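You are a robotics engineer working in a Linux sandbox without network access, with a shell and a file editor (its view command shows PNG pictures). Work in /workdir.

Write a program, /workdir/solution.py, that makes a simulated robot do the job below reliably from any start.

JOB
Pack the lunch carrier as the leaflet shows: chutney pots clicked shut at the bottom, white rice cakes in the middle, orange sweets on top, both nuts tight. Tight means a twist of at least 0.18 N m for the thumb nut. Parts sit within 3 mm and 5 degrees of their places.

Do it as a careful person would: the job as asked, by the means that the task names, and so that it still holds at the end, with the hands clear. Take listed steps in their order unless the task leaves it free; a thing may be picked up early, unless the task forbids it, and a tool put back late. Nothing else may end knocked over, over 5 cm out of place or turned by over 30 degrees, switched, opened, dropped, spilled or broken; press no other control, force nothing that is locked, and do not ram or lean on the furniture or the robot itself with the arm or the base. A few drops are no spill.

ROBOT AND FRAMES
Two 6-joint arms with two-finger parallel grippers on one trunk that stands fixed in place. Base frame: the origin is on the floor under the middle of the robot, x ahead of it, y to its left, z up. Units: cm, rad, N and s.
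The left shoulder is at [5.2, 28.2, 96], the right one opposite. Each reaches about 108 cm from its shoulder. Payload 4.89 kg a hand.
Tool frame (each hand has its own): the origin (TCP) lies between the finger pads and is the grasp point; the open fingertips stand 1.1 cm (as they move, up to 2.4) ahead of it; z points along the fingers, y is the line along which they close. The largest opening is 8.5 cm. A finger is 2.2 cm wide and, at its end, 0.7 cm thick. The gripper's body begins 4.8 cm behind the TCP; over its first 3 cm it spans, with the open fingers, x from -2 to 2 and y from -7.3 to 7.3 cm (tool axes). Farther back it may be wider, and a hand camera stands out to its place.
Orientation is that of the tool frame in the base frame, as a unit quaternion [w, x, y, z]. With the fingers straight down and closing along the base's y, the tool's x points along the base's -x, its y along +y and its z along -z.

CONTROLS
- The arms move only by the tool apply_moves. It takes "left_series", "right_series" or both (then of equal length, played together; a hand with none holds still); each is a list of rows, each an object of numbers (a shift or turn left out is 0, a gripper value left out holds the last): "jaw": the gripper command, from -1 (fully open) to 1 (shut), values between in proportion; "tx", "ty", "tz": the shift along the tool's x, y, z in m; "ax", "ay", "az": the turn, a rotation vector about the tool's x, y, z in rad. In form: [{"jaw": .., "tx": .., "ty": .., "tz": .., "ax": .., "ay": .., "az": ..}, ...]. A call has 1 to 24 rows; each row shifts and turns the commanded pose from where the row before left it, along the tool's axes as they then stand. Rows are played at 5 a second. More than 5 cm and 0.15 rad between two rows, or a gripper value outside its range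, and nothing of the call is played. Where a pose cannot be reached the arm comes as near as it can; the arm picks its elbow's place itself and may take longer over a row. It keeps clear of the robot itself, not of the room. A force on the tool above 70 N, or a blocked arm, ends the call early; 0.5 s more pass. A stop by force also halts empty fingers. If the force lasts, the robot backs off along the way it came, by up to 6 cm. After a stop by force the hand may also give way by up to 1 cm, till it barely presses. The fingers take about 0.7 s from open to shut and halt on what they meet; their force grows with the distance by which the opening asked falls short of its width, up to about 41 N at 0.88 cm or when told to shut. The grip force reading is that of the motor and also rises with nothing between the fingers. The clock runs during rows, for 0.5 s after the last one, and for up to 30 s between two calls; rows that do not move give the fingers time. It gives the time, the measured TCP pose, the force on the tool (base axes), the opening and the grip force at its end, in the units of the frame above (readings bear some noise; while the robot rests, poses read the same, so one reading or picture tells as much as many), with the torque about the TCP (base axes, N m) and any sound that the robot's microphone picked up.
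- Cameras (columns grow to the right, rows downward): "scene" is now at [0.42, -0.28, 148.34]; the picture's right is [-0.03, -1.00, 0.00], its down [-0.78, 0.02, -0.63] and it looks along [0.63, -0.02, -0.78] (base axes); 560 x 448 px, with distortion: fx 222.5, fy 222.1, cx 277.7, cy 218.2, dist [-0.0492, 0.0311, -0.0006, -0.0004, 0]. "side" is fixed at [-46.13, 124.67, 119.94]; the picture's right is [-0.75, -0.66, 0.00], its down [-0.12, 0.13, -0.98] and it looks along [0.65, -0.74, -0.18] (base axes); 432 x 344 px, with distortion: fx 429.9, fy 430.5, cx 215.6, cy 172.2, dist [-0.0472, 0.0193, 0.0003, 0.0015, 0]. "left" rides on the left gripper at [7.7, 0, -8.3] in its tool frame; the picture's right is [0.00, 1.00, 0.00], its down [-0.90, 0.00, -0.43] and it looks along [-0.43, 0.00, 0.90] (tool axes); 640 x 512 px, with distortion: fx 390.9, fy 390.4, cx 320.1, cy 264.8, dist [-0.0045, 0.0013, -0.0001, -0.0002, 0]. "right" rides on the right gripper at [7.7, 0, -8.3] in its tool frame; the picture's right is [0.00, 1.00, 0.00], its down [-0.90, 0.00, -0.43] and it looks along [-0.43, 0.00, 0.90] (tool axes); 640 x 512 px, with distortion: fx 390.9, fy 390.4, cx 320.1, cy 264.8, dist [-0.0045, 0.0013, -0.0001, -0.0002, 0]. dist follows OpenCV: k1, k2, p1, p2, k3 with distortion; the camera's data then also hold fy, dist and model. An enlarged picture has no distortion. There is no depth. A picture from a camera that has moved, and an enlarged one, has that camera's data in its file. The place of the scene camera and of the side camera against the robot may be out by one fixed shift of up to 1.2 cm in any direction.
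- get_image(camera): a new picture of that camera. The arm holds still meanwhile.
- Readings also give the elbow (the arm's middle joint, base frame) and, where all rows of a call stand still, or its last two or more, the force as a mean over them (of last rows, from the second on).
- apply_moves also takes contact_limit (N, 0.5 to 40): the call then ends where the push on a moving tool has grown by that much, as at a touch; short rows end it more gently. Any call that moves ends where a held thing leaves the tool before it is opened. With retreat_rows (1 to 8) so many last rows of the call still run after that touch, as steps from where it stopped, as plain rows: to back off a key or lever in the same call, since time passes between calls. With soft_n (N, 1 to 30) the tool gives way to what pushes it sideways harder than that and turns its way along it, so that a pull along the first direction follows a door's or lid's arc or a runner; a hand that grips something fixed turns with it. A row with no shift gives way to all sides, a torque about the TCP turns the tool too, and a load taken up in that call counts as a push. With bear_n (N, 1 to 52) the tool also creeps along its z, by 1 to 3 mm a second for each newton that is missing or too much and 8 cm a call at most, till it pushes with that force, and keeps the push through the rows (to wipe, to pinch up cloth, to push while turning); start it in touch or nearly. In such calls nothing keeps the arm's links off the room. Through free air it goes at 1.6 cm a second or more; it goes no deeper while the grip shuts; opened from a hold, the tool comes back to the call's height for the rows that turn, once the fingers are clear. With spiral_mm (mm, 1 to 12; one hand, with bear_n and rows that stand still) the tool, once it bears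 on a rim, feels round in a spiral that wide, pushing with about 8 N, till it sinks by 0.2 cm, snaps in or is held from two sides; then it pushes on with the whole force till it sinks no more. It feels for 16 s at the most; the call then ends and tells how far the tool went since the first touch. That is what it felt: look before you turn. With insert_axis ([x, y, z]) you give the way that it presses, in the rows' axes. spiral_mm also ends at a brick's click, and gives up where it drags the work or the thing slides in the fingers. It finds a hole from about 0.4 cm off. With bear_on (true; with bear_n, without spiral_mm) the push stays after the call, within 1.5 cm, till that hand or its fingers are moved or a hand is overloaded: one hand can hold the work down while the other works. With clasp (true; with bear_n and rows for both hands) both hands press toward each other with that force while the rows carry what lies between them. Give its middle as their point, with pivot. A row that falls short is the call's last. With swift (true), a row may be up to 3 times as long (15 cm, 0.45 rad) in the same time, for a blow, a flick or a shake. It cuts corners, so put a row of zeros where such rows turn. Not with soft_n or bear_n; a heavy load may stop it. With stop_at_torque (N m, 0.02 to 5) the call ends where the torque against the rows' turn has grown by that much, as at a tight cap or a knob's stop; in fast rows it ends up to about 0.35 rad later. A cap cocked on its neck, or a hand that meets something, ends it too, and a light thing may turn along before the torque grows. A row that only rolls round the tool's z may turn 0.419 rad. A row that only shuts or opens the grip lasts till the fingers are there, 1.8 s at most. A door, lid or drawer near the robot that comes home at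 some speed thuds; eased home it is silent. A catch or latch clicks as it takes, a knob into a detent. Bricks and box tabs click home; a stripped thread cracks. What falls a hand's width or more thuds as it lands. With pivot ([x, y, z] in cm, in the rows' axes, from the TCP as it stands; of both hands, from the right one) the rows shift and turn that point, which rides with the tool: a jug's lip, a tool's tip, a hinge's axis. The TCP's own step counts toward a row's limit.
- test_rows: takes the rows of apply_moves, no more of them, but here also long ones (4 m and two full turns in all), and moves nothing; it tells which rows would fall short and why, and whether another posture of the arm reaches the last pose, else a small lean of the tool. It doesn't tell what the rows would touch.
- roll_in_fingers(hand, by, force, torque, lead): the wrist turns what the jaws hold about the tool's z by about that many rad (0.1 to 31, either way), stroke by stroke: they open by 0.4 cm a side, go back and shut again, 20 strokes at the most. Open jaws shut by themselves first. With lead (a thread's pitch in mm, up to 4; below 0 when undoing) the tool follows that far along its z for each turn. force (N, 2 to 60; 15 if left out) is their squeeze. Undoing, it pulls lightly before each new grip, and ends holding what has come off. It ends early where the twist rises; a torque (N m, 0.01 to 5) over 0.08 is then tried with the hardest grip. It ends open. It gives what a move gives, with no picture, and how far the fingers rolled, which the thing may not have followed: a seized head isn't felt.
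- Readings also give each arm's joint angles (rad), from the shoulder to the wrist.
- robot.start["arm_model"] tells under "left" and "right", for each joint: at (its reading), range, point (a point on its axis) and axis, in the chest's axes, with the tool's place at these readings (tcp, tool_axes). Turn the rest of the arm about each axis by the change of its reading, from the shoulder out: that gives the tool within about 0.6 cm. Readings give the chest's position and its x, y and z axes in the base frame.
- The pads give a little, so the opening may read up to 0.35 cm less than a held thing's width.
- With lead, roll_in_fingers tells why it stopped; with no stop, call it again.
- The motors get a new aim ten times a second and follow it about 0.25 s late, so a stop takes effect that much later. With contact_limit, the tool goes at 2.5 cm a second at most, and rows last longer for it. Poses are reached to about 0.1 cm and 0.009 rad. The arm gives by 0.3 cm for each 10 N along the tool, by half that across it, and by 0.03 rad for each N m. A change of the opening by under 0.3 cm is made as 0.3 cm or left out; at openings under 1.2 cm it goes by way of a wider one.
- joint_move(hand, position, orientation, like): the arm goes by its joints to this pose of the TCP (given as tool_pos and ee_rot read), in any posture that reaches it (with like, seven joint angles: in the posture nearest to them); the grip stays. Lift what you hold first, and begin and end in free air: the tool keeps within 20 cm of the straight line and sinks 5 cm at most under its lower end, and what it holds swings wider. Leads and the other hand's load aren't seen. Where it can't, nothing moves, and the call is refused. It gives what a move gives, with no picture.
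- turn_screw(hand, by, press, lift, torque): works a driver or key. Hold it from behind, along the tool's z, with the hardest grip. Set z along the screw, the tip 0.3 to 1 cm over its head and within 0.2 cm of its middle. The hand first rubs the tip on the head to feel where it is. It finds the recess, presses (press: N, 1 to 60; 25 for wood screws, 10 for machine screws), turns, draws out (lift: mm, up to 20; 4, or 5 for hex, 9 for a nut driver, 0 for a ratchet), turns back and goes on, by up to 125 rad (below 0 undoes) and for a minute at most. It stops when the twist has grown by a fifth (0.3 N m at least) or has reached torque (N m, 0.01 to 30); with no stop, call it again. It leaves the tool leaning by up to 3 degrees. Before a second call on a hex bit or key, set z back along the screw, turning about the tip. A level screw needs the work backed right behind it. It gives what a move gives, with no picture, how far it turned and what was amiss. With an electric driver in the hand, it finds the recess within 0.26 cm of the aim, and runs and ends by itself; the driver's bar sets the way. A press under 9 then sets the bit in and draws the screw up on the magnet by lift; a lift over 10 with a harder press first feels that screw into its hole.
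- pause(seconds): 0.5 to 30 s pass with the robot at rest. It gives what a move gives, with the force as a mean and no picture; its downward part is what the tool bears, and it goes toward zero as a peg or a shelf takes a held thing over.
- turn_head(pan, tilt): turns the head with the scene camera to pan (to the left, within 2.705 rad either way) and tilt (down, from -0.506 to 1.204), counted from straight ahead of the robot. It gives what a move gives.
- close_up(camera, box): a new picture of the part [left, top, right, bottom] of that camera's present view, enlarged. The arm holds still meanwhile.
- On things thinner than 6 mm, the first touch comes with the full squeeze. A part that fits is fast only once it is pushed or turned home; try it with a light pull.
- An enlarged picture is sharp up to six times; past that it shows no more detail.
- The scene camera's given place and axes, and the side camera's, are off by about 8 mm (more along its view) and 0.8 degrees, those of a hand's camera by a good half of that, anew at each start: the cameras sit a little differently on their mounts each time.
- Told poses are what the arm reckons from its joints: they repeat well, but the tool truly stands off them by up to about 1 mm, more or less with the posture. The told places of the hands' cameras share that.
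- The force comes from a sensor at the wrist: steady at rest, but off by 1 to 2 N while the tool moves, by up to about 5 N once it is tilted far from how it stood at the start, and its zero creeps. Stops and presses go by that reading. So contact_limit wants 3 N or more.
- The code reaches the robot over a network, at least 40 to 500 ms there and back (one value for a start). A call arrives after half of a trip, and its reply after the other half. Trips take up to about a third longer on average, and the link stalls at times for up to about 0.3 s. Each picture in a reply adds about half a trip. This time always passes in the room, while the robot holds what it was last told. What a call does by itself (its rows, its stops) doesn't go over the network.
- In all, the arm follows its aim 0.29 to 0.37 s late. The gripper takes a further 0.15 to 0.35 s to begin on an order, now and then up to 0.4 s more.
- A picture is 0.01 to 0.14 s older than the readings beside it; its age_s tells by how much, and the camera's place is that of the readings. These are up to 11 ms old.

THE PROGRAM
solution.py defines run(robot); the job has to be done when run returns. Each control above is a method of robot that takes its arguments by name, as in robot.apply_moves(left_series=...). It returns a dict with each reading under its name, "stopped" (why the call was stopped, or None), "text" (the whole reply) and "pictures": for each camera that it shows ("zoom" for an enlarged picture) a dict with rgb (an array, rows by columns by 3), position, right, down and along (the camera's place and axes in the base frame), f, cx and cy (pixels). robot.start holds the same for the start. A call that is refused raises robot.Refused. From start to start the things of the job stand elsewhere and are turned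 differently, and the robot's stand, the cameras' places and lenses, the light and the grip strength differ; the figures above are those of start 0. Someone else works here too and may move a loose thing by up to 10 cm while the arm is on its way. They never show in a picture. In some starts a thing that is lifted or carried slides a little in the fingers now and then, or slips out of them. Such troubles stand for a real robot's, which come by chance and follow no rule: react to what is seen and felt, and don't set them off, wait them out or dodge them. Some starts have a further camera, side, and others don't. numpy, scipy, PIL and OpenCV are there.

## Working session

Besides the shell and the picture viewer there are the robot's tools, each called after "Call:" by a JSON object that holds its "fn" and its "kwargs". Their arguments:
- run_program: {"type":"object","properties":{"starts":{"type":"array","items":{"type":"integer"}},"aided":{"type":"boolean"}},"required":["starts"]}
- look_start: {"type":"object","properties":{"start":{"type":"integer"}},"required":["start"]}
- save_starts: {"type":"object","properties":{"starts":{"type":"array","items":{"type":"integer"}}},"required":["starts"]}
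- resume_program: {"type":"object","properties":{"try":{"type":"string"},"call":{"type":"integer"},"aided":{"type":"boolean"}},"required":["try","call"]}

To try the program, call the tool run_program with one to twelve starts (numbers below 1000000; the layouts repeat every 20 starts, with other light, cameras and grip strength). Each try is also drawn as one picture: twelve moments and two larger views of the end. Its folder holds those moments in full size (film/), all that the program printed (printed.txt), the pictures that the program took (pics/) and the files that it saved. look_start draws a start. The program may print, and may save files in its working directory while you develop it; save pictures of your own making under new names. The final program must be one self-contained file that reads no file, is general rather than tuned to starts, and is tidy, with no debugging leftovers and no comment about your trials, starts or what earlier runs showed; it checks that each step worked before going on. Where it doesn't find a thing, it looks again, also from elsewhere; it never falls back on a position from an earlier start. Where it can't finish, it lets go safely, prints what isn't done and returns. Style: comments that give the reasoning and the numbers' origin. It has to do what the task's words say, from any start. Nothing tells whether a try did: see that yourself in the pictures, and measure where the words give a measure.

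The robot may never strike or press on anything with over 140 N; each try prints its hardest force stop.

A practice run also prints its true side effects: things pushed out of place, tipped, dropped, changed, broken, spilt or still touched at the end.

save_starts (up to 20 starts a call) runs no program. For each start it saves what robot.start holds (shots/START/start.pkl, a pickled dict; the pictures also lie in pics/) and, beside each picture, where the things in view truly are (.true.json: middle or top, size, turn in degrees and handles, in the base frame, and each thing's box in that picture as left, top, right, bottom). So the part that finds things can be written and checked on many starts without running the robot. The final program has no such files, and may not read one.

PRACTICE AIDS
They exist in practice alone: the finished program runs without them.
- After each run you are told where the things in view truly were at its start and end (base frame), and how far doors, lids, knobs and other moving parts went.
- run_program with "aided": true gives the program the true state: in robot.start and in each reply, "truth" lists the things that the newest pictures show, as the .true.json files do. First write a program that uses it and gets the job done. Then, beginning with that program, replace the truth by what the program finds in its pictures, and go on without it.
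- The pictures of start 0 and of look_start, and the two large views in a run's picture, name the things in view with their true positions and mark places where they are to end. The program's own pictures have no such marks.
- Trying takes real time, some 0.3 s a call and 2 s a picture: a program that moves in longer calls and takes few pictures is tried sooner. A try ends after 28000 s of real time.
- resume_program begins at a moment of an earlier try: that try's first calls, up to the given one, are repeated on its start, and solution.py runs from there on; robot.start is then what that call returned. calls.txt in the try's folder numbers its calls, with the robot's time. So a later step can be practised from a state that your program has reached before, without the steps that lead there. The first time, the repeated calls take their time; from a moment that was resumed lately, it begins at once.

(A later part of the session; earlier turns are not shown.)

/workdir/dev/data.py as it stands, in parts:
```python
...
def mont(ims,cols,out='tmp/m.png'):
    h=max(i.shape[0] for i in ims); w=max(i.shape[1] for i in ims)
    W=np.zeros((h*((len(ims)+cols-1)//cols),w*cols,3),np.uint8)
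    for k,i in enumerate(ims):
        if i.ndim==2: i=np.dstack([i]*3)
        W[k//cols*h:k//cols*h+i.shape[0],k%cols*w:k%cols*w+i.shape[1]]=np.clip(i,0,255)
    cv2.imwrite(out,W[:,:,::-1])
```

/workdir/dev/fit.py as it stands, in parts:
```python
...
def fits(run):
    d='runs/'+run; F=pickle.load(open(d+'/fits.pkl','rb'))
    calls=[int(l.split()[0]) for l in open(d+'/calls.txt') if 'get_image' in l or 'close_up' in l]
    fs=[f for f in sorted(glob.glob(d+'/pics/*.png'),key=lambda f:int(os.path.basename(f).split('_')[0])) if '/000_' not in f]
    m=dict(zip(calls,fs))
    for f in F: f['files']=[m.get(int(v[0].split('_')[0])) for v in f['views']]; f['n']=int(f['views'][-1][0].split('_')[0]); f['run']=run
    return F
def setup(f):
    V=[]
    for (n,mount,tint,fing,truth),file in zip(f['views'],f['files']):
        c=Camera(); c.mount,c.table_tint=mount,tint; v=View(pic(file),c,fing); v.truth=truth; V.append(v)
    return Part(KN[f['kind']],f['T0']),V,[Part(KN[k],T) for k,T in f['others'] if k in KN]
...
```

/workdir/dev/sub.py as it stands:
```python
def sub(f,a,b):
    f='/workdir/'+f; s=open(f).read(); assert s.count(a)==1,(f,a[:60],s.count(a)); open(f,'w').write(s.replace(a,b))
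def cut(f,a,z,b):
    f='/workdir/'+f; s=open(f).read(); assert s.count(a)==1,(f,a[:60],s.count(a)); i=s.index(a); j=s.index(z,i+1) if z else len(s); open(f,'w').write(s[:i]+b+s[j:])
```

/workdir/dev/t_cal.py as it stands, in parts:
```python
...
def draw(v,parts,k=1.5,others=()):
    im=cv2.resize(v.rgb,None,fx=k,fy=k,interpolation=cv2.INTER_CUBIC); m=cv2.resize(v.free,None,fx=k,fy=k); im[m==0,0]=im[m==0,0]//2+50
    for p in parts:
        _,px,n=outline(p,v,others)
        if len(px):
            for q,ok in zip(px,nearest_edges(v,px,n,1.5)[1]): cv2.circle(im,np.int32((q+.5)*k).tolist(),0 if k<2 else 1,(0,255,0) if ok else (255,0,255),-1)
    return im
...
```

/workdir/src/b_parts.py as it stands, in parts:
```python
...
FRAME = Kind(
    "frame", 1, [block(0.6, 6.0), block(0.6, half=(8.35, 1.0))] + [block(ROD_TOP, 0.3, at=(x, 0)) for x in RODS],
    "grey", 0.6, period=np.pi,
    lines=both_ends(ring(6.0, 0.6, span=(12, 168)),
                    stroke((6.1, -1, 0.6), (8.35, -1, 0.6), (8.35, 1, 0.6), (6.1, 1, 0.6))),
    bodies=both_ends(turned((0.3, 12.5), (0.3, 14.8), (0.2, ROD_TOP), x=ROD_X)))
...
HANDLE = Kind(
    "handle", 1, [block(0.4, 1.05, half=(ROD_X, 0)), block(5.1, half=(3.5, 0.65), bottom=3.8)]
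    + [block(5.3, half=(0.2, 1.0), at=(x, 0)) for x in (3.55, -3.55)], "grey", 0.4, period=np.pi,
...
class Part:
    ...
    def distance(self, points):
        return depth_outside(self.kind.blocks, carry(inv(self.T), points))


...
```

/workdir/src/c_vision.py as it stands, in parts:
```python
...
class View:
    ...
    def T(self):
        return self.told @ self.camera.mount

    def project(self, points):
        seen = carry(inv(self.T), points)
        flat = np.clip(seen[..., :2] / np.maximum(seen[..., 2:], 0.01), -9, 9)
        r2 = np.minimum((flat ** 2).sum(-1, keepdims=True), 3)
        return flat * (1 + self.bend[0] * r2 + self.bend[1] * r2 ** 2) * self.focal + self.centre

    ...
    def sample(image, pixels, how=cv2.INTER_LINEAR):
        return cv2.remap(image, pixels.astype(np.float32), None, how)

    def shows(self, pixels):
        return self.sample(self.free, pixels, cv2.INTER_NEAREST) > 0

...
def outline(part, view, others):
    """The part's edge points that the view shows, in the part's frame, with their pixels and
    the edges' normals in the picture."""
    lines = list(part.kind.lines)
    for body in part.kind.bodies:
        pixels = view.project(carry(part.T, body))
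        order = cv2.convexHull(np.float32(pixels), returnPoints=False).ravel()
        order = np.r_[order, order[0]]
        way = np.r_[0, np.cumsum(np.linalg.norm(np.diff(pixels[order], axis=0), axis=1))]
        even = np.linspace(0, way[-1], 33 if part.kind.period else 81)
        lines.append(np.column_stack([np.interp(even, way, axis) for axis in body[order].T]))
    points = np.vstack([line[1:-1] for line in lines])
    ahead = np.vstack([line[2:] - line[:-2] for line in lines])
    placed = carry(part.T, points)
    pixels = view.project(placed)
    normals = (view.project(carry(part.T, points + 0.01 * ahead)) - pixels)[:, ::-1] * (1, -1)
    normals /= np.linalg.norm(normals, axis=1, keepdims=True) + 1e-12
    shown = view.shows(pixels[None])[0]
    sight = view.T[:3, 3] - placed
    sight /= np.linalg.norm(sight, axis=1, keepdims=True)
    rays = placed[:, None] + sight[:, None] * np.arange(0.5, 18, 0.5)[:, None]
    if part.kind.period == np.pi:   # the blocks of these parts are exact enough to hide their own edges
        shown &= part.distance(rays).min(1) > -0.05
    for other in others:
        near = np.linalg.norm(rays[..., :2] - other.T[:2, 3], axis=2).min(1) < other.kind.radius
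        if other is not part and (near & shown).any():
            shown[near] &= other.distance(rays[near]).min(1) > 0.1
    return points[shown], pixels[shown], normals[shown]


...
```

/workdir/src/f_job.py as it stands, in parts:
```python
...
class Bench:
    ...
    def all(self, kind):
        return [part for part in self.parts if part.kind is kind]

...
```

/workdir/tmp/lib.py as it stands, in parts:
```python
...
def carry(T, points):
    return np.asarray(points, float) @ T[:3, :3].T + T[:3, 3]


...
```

```bash
cd /workdir && tail -n +10 runs/017_start0/log.txt | cut -c1-200
```

```text
  41   73.1   plan handle [78.67  4.14] cost inf 0.1s
  41   73.1   plan pot lid [ 83.34 -13.02] cost 0.98 right lean -0 yaw 10 -> 16 [72.53 -3.23 99.04] 0.1s
  41   73.1   plan pot lid [88.9  -7.66] cost 0.94 right lean -0 yaw 80 -> 16 [72.53 -3.23 99.04] 0.1s
  41   73.1 PUT tin frame
  41   73.1   plan tin [58.44 11.03] cost 0.32 left lean -0 yaw -41 -> -44 [72.53 -3.23 74.64] 0.0s
  41   73.1   plan tin [44.98 -0.11] cost 0.28 left lean -0 yaw -42 -> -44 [72.53 -3.23 74.64] 0.0s
  41   73.1   plan tin [ 58.38 -14.74] cost 0.22 right lean -0 yaw 44 -> -44 [72.53 -3.23 74.64] 0.0s
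  42   95.3      apply r  [48.98, -2.57, 95.87] F [0.3, 0.1, 0.1] Mz -0.01 w 2.48 g 0.0  
  44   99.5   fit pick tin q 0.71 moved [-0.04 -0.04  0.  ] [0.  0.  0.3] err [-0.02  0.02  0.04] tilt 0 yaw -0.1
  47  104.7      apply r {'contact_limit': 5} [62.67, -19.07, 78.54] F [-0.1, 0.3, 0.0] Mz 0.0 w 2.48 g 0.1  
  48  106.2      apply r  [62.67, -19.08, 78.54] F [0.2, -0.2, 0.1] Mz 0.02 w 0.43 g 38.0  
  50  107.7   fit check_hold tin q 0.65 moved [-0.01  0.15  0.  ] [-0.  -0.  -0.4] err [-0.05  0.01  0.08] tilt 0 yaw 0.4
  52  112.3   fit check_hold tin q 0.56 moved [-0.04  0.04  0.  ] [-0.   0.  -0.2] err [-0.02 -0.09  0.12] tilt 0 yaw -0.2
  52  112.3   fit follow_carrier frame q 0.52 moved [ 0.01 -0.    0.  ] [ 0.  0. -0.] err [ 0.02 -0.02 -0.01] tilt 0 yaw -0.2
  52  112.3   fit follow_carrier frame q 0.51 moved [-0. -0.  0.] [0. 0. 0.] err [ 0.02 -0.02 -0.01] tilt 0 yaw -0.2
  54  116.9      apply r {'contact_limit': 4} [68.41, -7.48, 90.8] F [0.2, 0.3, -0.9] Mz 0.01 w 0.43 g 37.8  
  55  116.9   fit check_hold tin q 0.65 moved [ 0.06 -0.03  0.  ] [-0.   0.   0.2] err [ 0.   -0.02  0.11] tilt 0 yaw 0.0
  55  116.9   fit follow_carrier frame q 0.80 moved [0.02 0.02 0.  ] [0.  0.  0.5] err [-0.01 -0.02 -0.01] tilt 0 yaw 0.3
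  55  116.9   fit follow_carrier frame q 0.78 moved [-0.  0.  0.] [ 0.  0. -0.] err [-0.01 -0.02 -0.01] tilt 0 yaw 0.3
  59  126.2      apply r {'contact_limit': 4} [68.45, -7.63, 79.49] F [0.5, -0.1, -1.5] Mz 0.0 w 0.43 g 38.1  
  60  128.4      apply r {'contact_limit': 3} [68.46, -7.66, 79.14] F [0.0, -0.2, 0.0] Mz -0.03 w 0.43 g 37.0  the force on the tool changed by as much as was as
  61  129.7      apply r  [68.46, -7.65, 79.14] F [0.0, -0.1, -0.1] Mz 0.0 w 1.58 g 0.1  
  63  133.3      apply r  [68.44, -7.65, 86.16] F [-0.1, 0.1, -0.2] Mz 0.0 w 8.48 g 0.0  
  64  133.3   fit follow_carrier tin q 0.81 moved [-0.07  0.03  0.  ] [ 0.   0.  -0.1] err [0.02 0.01 0.04] tilt 0 yaw 0.2
  64  133.3   fit follow_carrier frame q 0.50 moved [ 0.03 -0.05  0.  ] [ 0.   0.  -0.6] err [ 0.03 -0.03 -0.01] tilt 0 yaw -0.4
  64  133.3   fit put tin q 0.81 moved [-0.  0.  0.] [ 0.  0. -0.] err [0.03 0.01 0.04] tilt 0 yaw 0.2
  64  133.3 PUT chutney pot tin
  64  133.3   plan chutney pot [ 75.08 -27.3 ] cost 1.44 right lean -0 yaw -80 -> 46 [70.45 -5.45 75.04] 0.1s
  64  133.3   plan chutney pot [ 77.42 -21.58] cost 1.40 right lean -0 yaw -80 -> 46 [70.45 -5.45 75.04] 0.1s
  65  135.3      apply r  [68.44, -7.65, 86.16] F [0.0, 0.5, 0.4] Mz -0.01 w 5.41 g 0.1  
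  67  137.7   fit pick chutney pot q 1.00 moved [-0.06 -0.03  0.  ] [0. 0. 0.] err [-0.03 -0.02  0.09] tilt 0
  69  142.0      apply r {'contact_limit': 5} [77.39, -21.49, 77.69] F [0.5, -0.2, -0.2] Mz -0.01 w 5.41 g 0.1  
  70  143.5      apply r  [77.4, -21.49, 77.71] F [0.0, -0.3, 0.2] Mz 0.0 w 3.96 g 18.9  
  72  145.0   fit check_hold chutney pot q 0.94 moved [0.01 0.01 0.  ] [0. 0. 0.] err [-0.03 -0.04  0.05] tilt 0
  74  150.8   fit check_hold chutney pot q 0.87 moved [-0.04 -0.03  0.  ] [-0.  0. -0.] err [-0.02 -0.06  0.01] tilt 0
  74  150.8   fit follow_carrier tin q 0.69 moved [-0.04  0.08  0.  ] [ 0.   0.  -0.3] err [-0.   -0.07  0.04] tilt 0 yaw -0.1
  74  150.8   fit follow_carrier frame q 0.57 moved [0.09 0.02 0.  ] [0.  0.  0.6] err [-0.07 -0.07 -0.01] tilt 0 yaw -0.0
  76  155.6      apply r {'contact_limit': 4} [70.32, -5.55, 79.47] F [0.1, 0.2, -0.3] Mz 0.0 w 3.96 g 18.1  
  77  155.6   fit check_hold chutney pot q 0.94 moved [0.   0.04 0.  ] [ 0. -0. -0.] err [ 0.04 -0.07  0.05] tilt 0
  77  155.6   fit follow_carrier tin q 0.68 moved [0.02 0.02 0.  ] [0.  0.  2.3] err [-0.03 -0.07  0.04] tilt 0 yaw 2.2
  77  155.6   fit follow_carrier frame q 0.45 moved [-0.17  0.03  0.  ] [ 0.   0.  -0.8] err [ 0.   -0.22 -0.01] tilt 0 yaw 1.4
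  81  160.6      apply r {'contact_limit': 4} [70.49, -5.56, 78.75] F [-0.3, 0.2, -0.2] Mz 0.01 w 3.96 g 18.5  
  82  162.9      apply r {'contact_limit': 3} [70.49, -5.56, 78.31] F [0.1, -0.1, 0.9] Mz -0.01 w 3.96 g 17.8  the force on the tool changed by as much as was as
  83  164.2      apply r  [70.49, -5.56, 78.31] F [0.0, -0.2, 0.8] Mz 0.0 w 4.75 g 0.0  
  85  167.7      apply r  [70.46, -5.59, 85.29] F [-0.2, 0.3, 0.0] Mz -0.01 w 8.51 g 0.0  
  86  167.7   fit follow_carrier tin q 0.75 moved [ 0.05 -0.1   0.  ] [ 0.   0.  -2.2] err [-0.    0.03  0.04] tilt 0 yaw 0.0
  86  167.7   fit follow_carrier frame q 0.58 moved [0.11 0.06 0.  ] [0.  0.  0.7] err [-0.09 -0.07 -0.01] tilt 0 yaw -0.1
  86  167.7   fit put chutney pot q 0.93 moved [-0.07 -0.14  0.  ] [ 0.  0. -0.] err [-0.03 -0.07  0.09] tilt 0
  86  167.7 PUT chutney pot tin
  86  167.7   plan chutney pot [ 75.08 -27.3 ] cost 1.22 right lean -0 yaw -50 -> 46 [74.58 -1.11 75.04] 0.1s
  87  169.4      apply r  [70.46, -5.59, 85.28] F [-0.1, 0.5, -0.3] Mz -0.01 w 5.45 g 0.0  
  89  173.5   fit pick chutney pot q 1.00 moved [-0.1  -0.01  0.  ] [ 0.  0. -0.] err [ 0.01 -0.03  0.09] tilt 0
  91  177.8      apply r {'contact_limit': 5} [75.04, -27.25, 77.65] F [0.0, 0.0, -0.1] Mz -0.01 w 5.45 g 0.1  
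  92  179.2      apply r  [75.03, -27.25, 77.65] F [0.0, 0.2, 0.0] Mz -0.01 w 3.96 g 18.8  
  94  180.8   fit check_hold chutney pot q 1.00 moved [-0.02 -0.02  0.  ] [-0. -0. -0.] err [-0.01 -0.04 -0.  ] tilt 0
  96  186.3   fit check_hold chutney pot q 0.94 moved [-0.02 -0.01  0.  ] [-0.  0. -0.] err [-0.03 -0.04  0.06] tilt 0
  96  186.3   fit follow_carrier tin q 0.67 moved [-0.   -0.01  0.  ] [0.  0.  0.1] err [0.01 0.04 0.04] tilt 0 yaw 0.1
  96  186.3   fit follow_carrier frame q 0.20 moved [-0.14 -0.1   0.  ] [0.  0.  0.1] err [ 0.08 -0.09 -0.01] tilt 0 yaw 0.1
  98  190.9      apply r {'contact_limit': 4} [74.5, -1.08, 79.33] F [0.0, 0.3, -0.3] Mz -0.01 w 3.96 g 18.0  
  99  190.9   fit check_hold chutney pot q 0.96 moved [-0.02  0.    0.  ] [-0.  0.  0.] err [-0.03 -0.06  0.07] tilt 0
  99  190.9   fit follow_carrier tin q 0.65 moved [-0.14  0.02  0.  ] [0.  0.  0.1] err [ 0.09 -0.08  0.04] tilt 0 yaw 0.2
  99  190.9   fit follow_carrier frame q 0.00 moved [ 0. -0.  0.] [0. 0. 0.] err [ 0.16 -0.21 -0.01] tilt 0 yaw 0.2
 103  196.1      apply r {'contact_limit': 4} [74.73, -1.17, 78.65] F [0.2, 0.1, -0.4] Mz 0.0 w 3.96 g 18.5  
 104  198.7      apply r {'contact_limit': 3} [74.71, -1.2, 78.27] F [0.7, 0.9, 0.3] Mz -0.02 w 3.96 g 18.5  the force on the tool changed by as much as was as
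 105  200.0      apply r  [74.71, -1.2, 78.27] F [0.8, 0.6, 0.2] Mz -0.01 w 4.69 g 0.1  
 107  203.5      apply r  [74.65, -1.2, 85.28] F [0.0, 0.4, -0.6] Mz 0.01 w 8.51 g 0.0  
 108  203.5   fit follow_carrier tin q 0.69 moved [ 0.14 -0.01  0.  ] [0. 0. 0.] err [-0.01  0.03  0.04] tilt 0 yaw 0.2
 108  203.5   fit follow_carrier frame q 0.25 moved [ 0.03 -0.05  0.  ] [ 0.   0.  -0.5] err [ 0.08 -0.05 -0.01] tilt 0 yaw -0.3
 108  203.5   fit put chutney pot q 0.87 moved [-0.02 -0.18  0.  ] [0. 0. 0.] err [-0.02 -0.04  0.09] tilt 0
 108  203.5 PUT pot lid chutney pot
 108  203.5   plan pot lid [ 83.34 -13.02] cost 2.78 right lean -0 yaw 10 -> 46 [70.47 -5.58 76.94] 0.1s
 108  203.5   plan pot lid [88.9  -7.66] cost 2.70 right lean -0 yaw 80 -> 46 [70.47 -5.58 76.94] 0.1s
 109  205.4      apply r  [74.64, -1.2, 85.28] F [0.3, 0.6, -0.2] Mz 0.0 w 5.84 g 0.0  
 111  207.8   fit pick pot lid q 0.97 moved [-0.03  0.01  0.  ] [ 0.  0. -0.] err [-0.02 -0.09  0.04] tilt 0
 115  214.5      apply r {'contact_limit': 5} [88.91, -7.68, 76.54] F [0.2, 0.3, -0.4] Mz 0.01 w 5.84 g 0.0  
 116  216.2      apply r  [88.91, -7.68, 76.56] F [0.0, 0.4, 0.0] Mz 0.01 w 4.55 g 18.9  
 118  217.8   fit check_hold pot lid q 0.98 moved [-0.   -0.06  0.  ] [ 0. -0. -0.] err [ 0.03 -0.12  0.05] tilt 0
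 120  222.7   fit check_hold pot lid q 0.97 moved [-0.02  0.02 -0.  ] [0. 0. 0.] err [-0.1  -0.04  0.01] tilt 0
 120  222.7   fit follow_carrier tin q 0.72 moved [-0.04  0.09  0.  ] [ 0.   0.  -0.5] err [-0.04 -0.06  0.04] tilt 0 yaw -0.3
 120  222.7   fit follow_carrier frame q 0.62 moved [0.06 0.06 0.  ] [0.  0.  0.7] err [-0.03 -0.14 -0.01] tilt 0 yaw -0.0
 122  226.2      apply r {'contact_limit': 4} [70.33, -5.71, 81.02] F [0.1, 0.0, -0.4] Mz -0.01 w 4.55 g 18.6  
 123  226.2   fit check_hold pot lid q 0.95 moved [ 0.   -0.03  0.  ] [0. 0. 0.] err [-0.05 -0.06 -0.  ] tilt 0
 123  226.2   fit follow_carrier tin q 0.68 moved [-0.06  0.02  0.  ] [ 0.   0.  -0.3] err [-0.01 -0.12  0.04] tilt 0 yaw -0.6
 123  226.2   fit follow_carrier frame q 0.58 moved [-0.02 -0.01  0.  ] [0.  0.  0.4] err [ 0.01 -0.21 -0.01] tilt 0 yaw 0.1
 127  231.4      apply r {'contact_limit': 4} [70.42, -5.58, 79.82] F [0.1, 0.3, -0.1] Mz 0.01 w 4.55 g 18.0  
 128  233.7      apply r {'contact_limit': 3} [70.43, -5.59, 79.47] F [0.3, 0.6, 0.6] Mz 0.0 w 4.55 g 18.1  the force on the tool changed by as much as was as
 129  235.0      apply r  [70.43, -5.59, 79.47] F [0.5, 0.5, 0.5] Mz 0.0 w 5.28 g 0.1  
 131  238.3      apply r  [70.39, -5.65, 86.5] F [-0.2, 0.2, -0.2] Mz -0.01 w 8.48 g 0.0  
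 132  238.3   fit follow_carrier tin q 0.75 moved [ 0.08 -0.05  0.  ] [0. 0. 1.] err [-0.03 -0.02  0.04] tilt 0 yaw 0.4
 132  238.3   fit follow_carrier frame q 0.62 moved [-0. -0.  0.] [ 0.   0.  -1.3] err [-0.01 -0.11 -0.01] tilt 0 yaw -0.2
 132  238.3   fit put pot lid q 0.90 moved [0.03 0.02 0.  ] [ 0.  0. -0.] err [-0.03 -0.01  0.04] tilt 0
 133  240.8      apply r  [70.39, -5.65, 86.5] F [-0.2, 0.4, -0.1] Mz -0.01 w 0.0 g 29.2  
 135  244.0      apply r {'contact_limit': 4} [70.3, -5.64, 81.03] F [0.2, 0.5, -0.2] Mz 0.01 w 0.0 g 28.8  
 136  249.3      apply r {'contact_limit': 30} [70.47, -5.63, 80.39] F [1.8, 0.2, 4.3] Mz 0.0 w 0.0 g 31.1 snap the force on the tool changed by as much as was as
 137  251.2 PUT pot lid chutney pot
 137  251.2   plan pot lid [ 83.34 -13.02] cost 2.70 right lean -0 yaw 10 -> 46 [74.65 -1.29 76.94] 0.2s
 138  252.9      apply r  [70.33, -5.71, 87.45] F [0.1, 0.3, -0.2] Mz -0.01 w 5.81 g 0.2  
 140  255.7   fit pick pot lid q 0.97 moved [-0.08  0.02  0.  ] [0. 0. 0.] err [-0.04 -0.01  0.04] tilt 0
 144  262.5      apply r {'contact_limit': 5} [83.34, -13.03, 76.52] F [-0.2, -0.2, -0.2] Mz 0.01 w 5.81 g 0.0  
 145  263.8      apply r  [83.34, -13.02, 76.53] F [0.0, 0.2, -0.2] Mz 0.01 w 4.65 g 19.0  
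 147  265.3   fit check_hold pot lid q 0.95 moved [-0.05 -0.03  0.  ] [0. 0. 0.] err [-0.07 -0.07  0.04] tilt 0
 149  269.6   fit check_hold pot lid q 0.94 moved [ 0.03 -0.03  0.  ] [0. 0. 0.] err [-0.   -0.05  0.03] tilt 1
 149  269.6   fit follow_carrier tin q 0.74 moved [-0.05 -0.15  0.  ] [ 0.   0.  -0.1] err [ 0.01 -0.05  0.04] tilt 0 yaw 0.3
 149  269.6   fit follow_carrier frame q 0.05 moved [ 0.06 -0.05  0.  ] [ 0.   0.  -0.4] err [ 0.12  0.04 -0.01] tilt 0 yaw -0.6
 151  273.2      apply r {'contact_limit': 4} [74.69, -1.18, 81.01] F [0.1, 0.5, 0.1] Mz -0.01 w 4.65 g 19.4  
 152  273.2   fit check_hold pot lid q 0.94 moved [-0.01  0.01  0.  ] [ 0. -0.  0.] err [-0.06 -0.06  0.02] tilt 1
 152  273.2   fit follow_carrier tin q 0.49 moved [0.1  0.07 0.  ] [0. 0. 0.] err [-0.11 -0.04  0.04] tilt 0 yaw 0.3
 152  273.2 !! TROUBLE in put the carrier is not where it was
 152  273.2 real 233 s
```

```bash
cd /workdir && cat > tmp/h.py <<'EOF'
import sys; sys.path.insert(0,'dev')
from fit import *
ims=[]
for f in fits('017_start0'):
    if f['kind']=='tin' and f['n'] in(50,55,64,77) and len(f['views'])<4 and f['by']!='put':
        p,V,O=setup(f); p.T=f['T']; V[0].rgb=np.uint8(255*(V[0].rgb/255)**.7)
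        ims.append(draw(V[0],[p]+[o for o in O if o.kind is FRAME],1.5,O))
mont(ims,2)
EOF
python3 tmp/h.py
```

```text
(no output)
```

View /workdir/tmp/m.png

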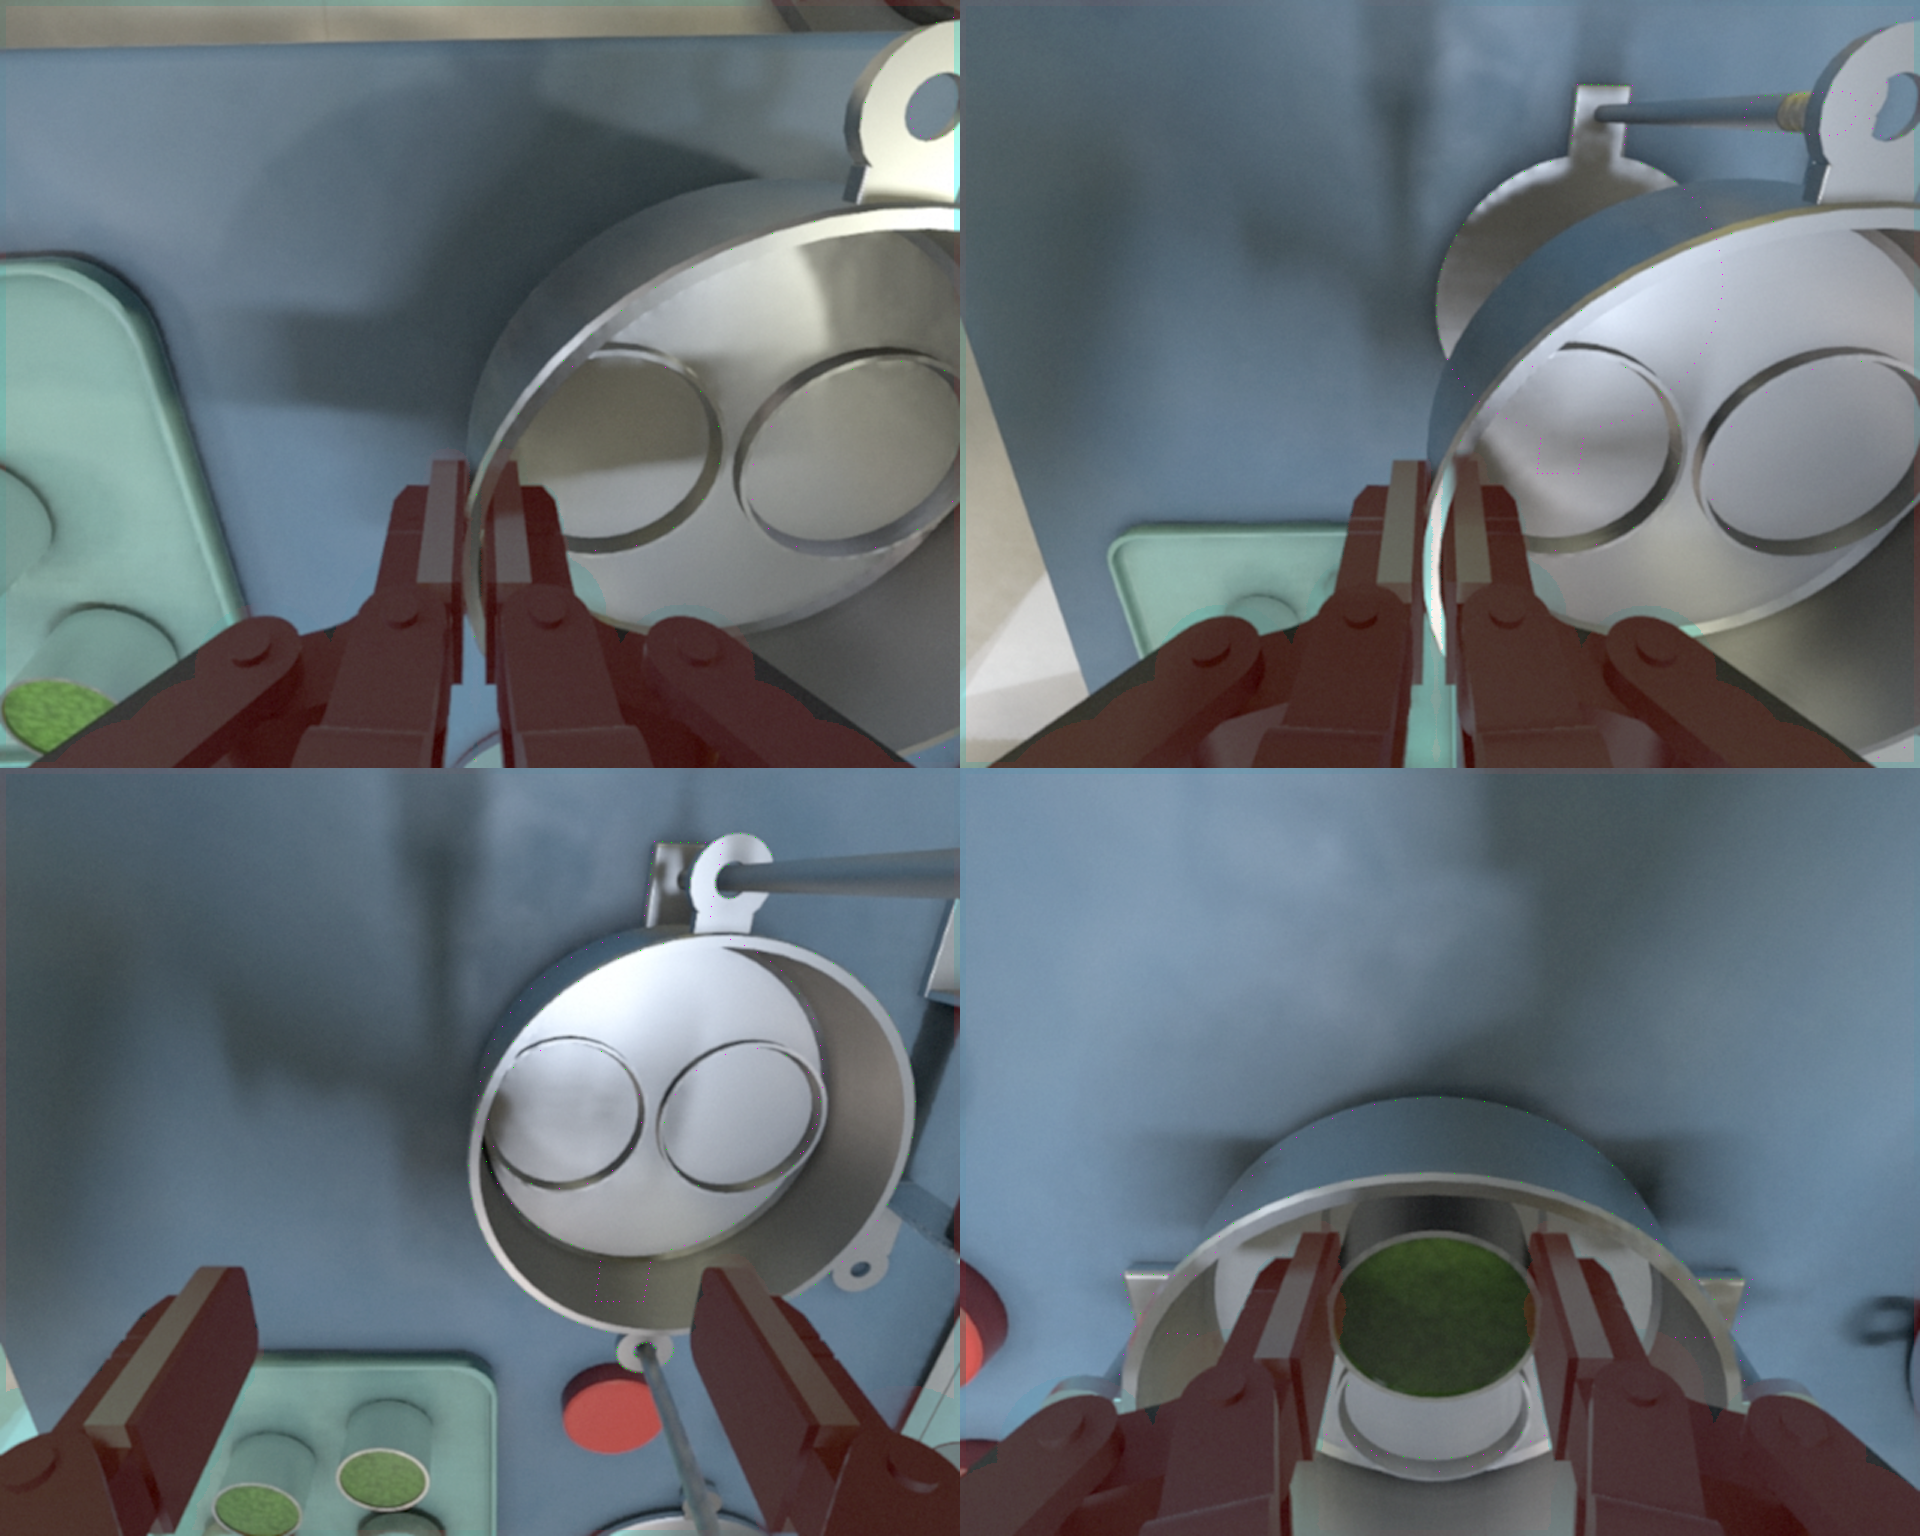

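```bash
cd /workdir && python3 - <<'EOF'
import sys; sys.path.insert(0,'dev')
from sub import *
sub('src/c_vision.py','''    rays = placed[:, None] + sight[:, None] * np.arange(0.5, 18, 0.5)[:, None]
''','''    steps = np.arange(0.5, 24, 0.5)
    rays = placed[:, None] + sight[:, None] * steps[:, None]
''')
sub('src/c_vision.py','shown &= part.distance(rays).min(1) > -0.05','shown &= (part.distance(rays[:, :24]) > np.minimum(0.15 * steps[:24] - 0.15, 0.15)).all(1)')
sub('src/c_vision.py','other.distance(rays[near]).min(1) > 0.1','other.distance(rays[near]).min(1) > 0.15')
sub('src/b_parts.py','half=(3.5, 0.65), bottom=3.8','half=(3.5, 0.5), bottom=3.8')
EOF
cat > dev/rz.py <<'EOF'
import sys; sys.path.insert(0,'dev')
from fit import *
def rz(PV,r0,z0,half=.6,xy=(0,0),span=(0,360),size=360):
    """edge energy in the (r,z) plane of a ring around xy"""
    n=61; R,Z=np.meshgrid(r0+np.linspace(-half,half,n),z0+np.linspace(half,-half,n)); tot=0; cnt=0
    for p,v in PV:
        gx,gy=cv2.Sobel(v.detail,cv2.CV_32F,1,0,ksize=1)/2,cv2.Sobel(v.detail,cv2.CV_32F,0,1,ksize=1)/2
        for flip in (1,-1):
          for a in np.radians(np.linspace(*span,24)):
            P=lambda a:carry(p.T,np.dstack([flip*(xy[0]+R*np.cos(a)),flip*(xy[1]+R*np.sin(a)),Z]))
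            px=v.project(P(a)); 
            if not v.shows(px).all(): continue
            t=(v.project(P(a+.01))-px)[n//2,n//2]; t/=np.linalg.norm(t); nn=np.array([t[1],-t[0]])
            S=lambda d:np.linalg.norm(v.sample(gx,px+d*nn,cv2.INTER_CUBIC)*nn[0]+v.sample(gy,px+d*nn,cv2.INTER_CUBIC)*nn[1],axis=2)
            s=S(0); tot=tot+(s>S(1.2))*(s>S(-1.2))*np.clip((s-2)/4,0,1); cnt+=1
    im=cv2.applyColorMap(np.uint8(np.clip(cv2.resize(tot/max(cnt,1),(size,size),interpolation=cv2.INTER_CUBIC)*300,0,255)),cv2.COLORMAP_TURBO)[:,:,::-1].copy()
    for d in np.arange(-half,half+.01,.2):
        a=int(np.clip((d+half)/2/half*(size-size/n)+size/n/2,0,size-1)); im[a,::5]=255; im[::5,a]=255
        cv2.putText(im,'%.1f'%(r0+d),(a+1,size-4),0,.4,(255,255,255)); cv2.putText(im,'%.1f'%(z0-d),(1,a-2),0,.4,(255,255,255))
    return im
EOF
cat > tmp/h.py <<'EOF'
import sys; sys.path.insert(0,'dev')
from rz import *
PV=[]
for f in fits('017_start0'):
    if f['kind']=='tin' and f['by']!='put' and f['q']>.55 and f['n']!=77:
        p,V,O=setup(f); p.T=f['T']
        for v in V:
            if np.linalg.norm(v.T[:3,3]-p.T[:3,3])<36: PV.append((p,v))
print(len(PV))
mont([rz(PV,6.0,4.4,span=(15,165)),rz(PV,6.0,0.4,span=(15,165)),rz(PV,2.6,0.6,xy=(0,3)),rz(PV,.8,3.6,xy=(7.4,0),span=(-110,110))],4)
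EOF
python3 tmp/h.py
```

```text
31
```

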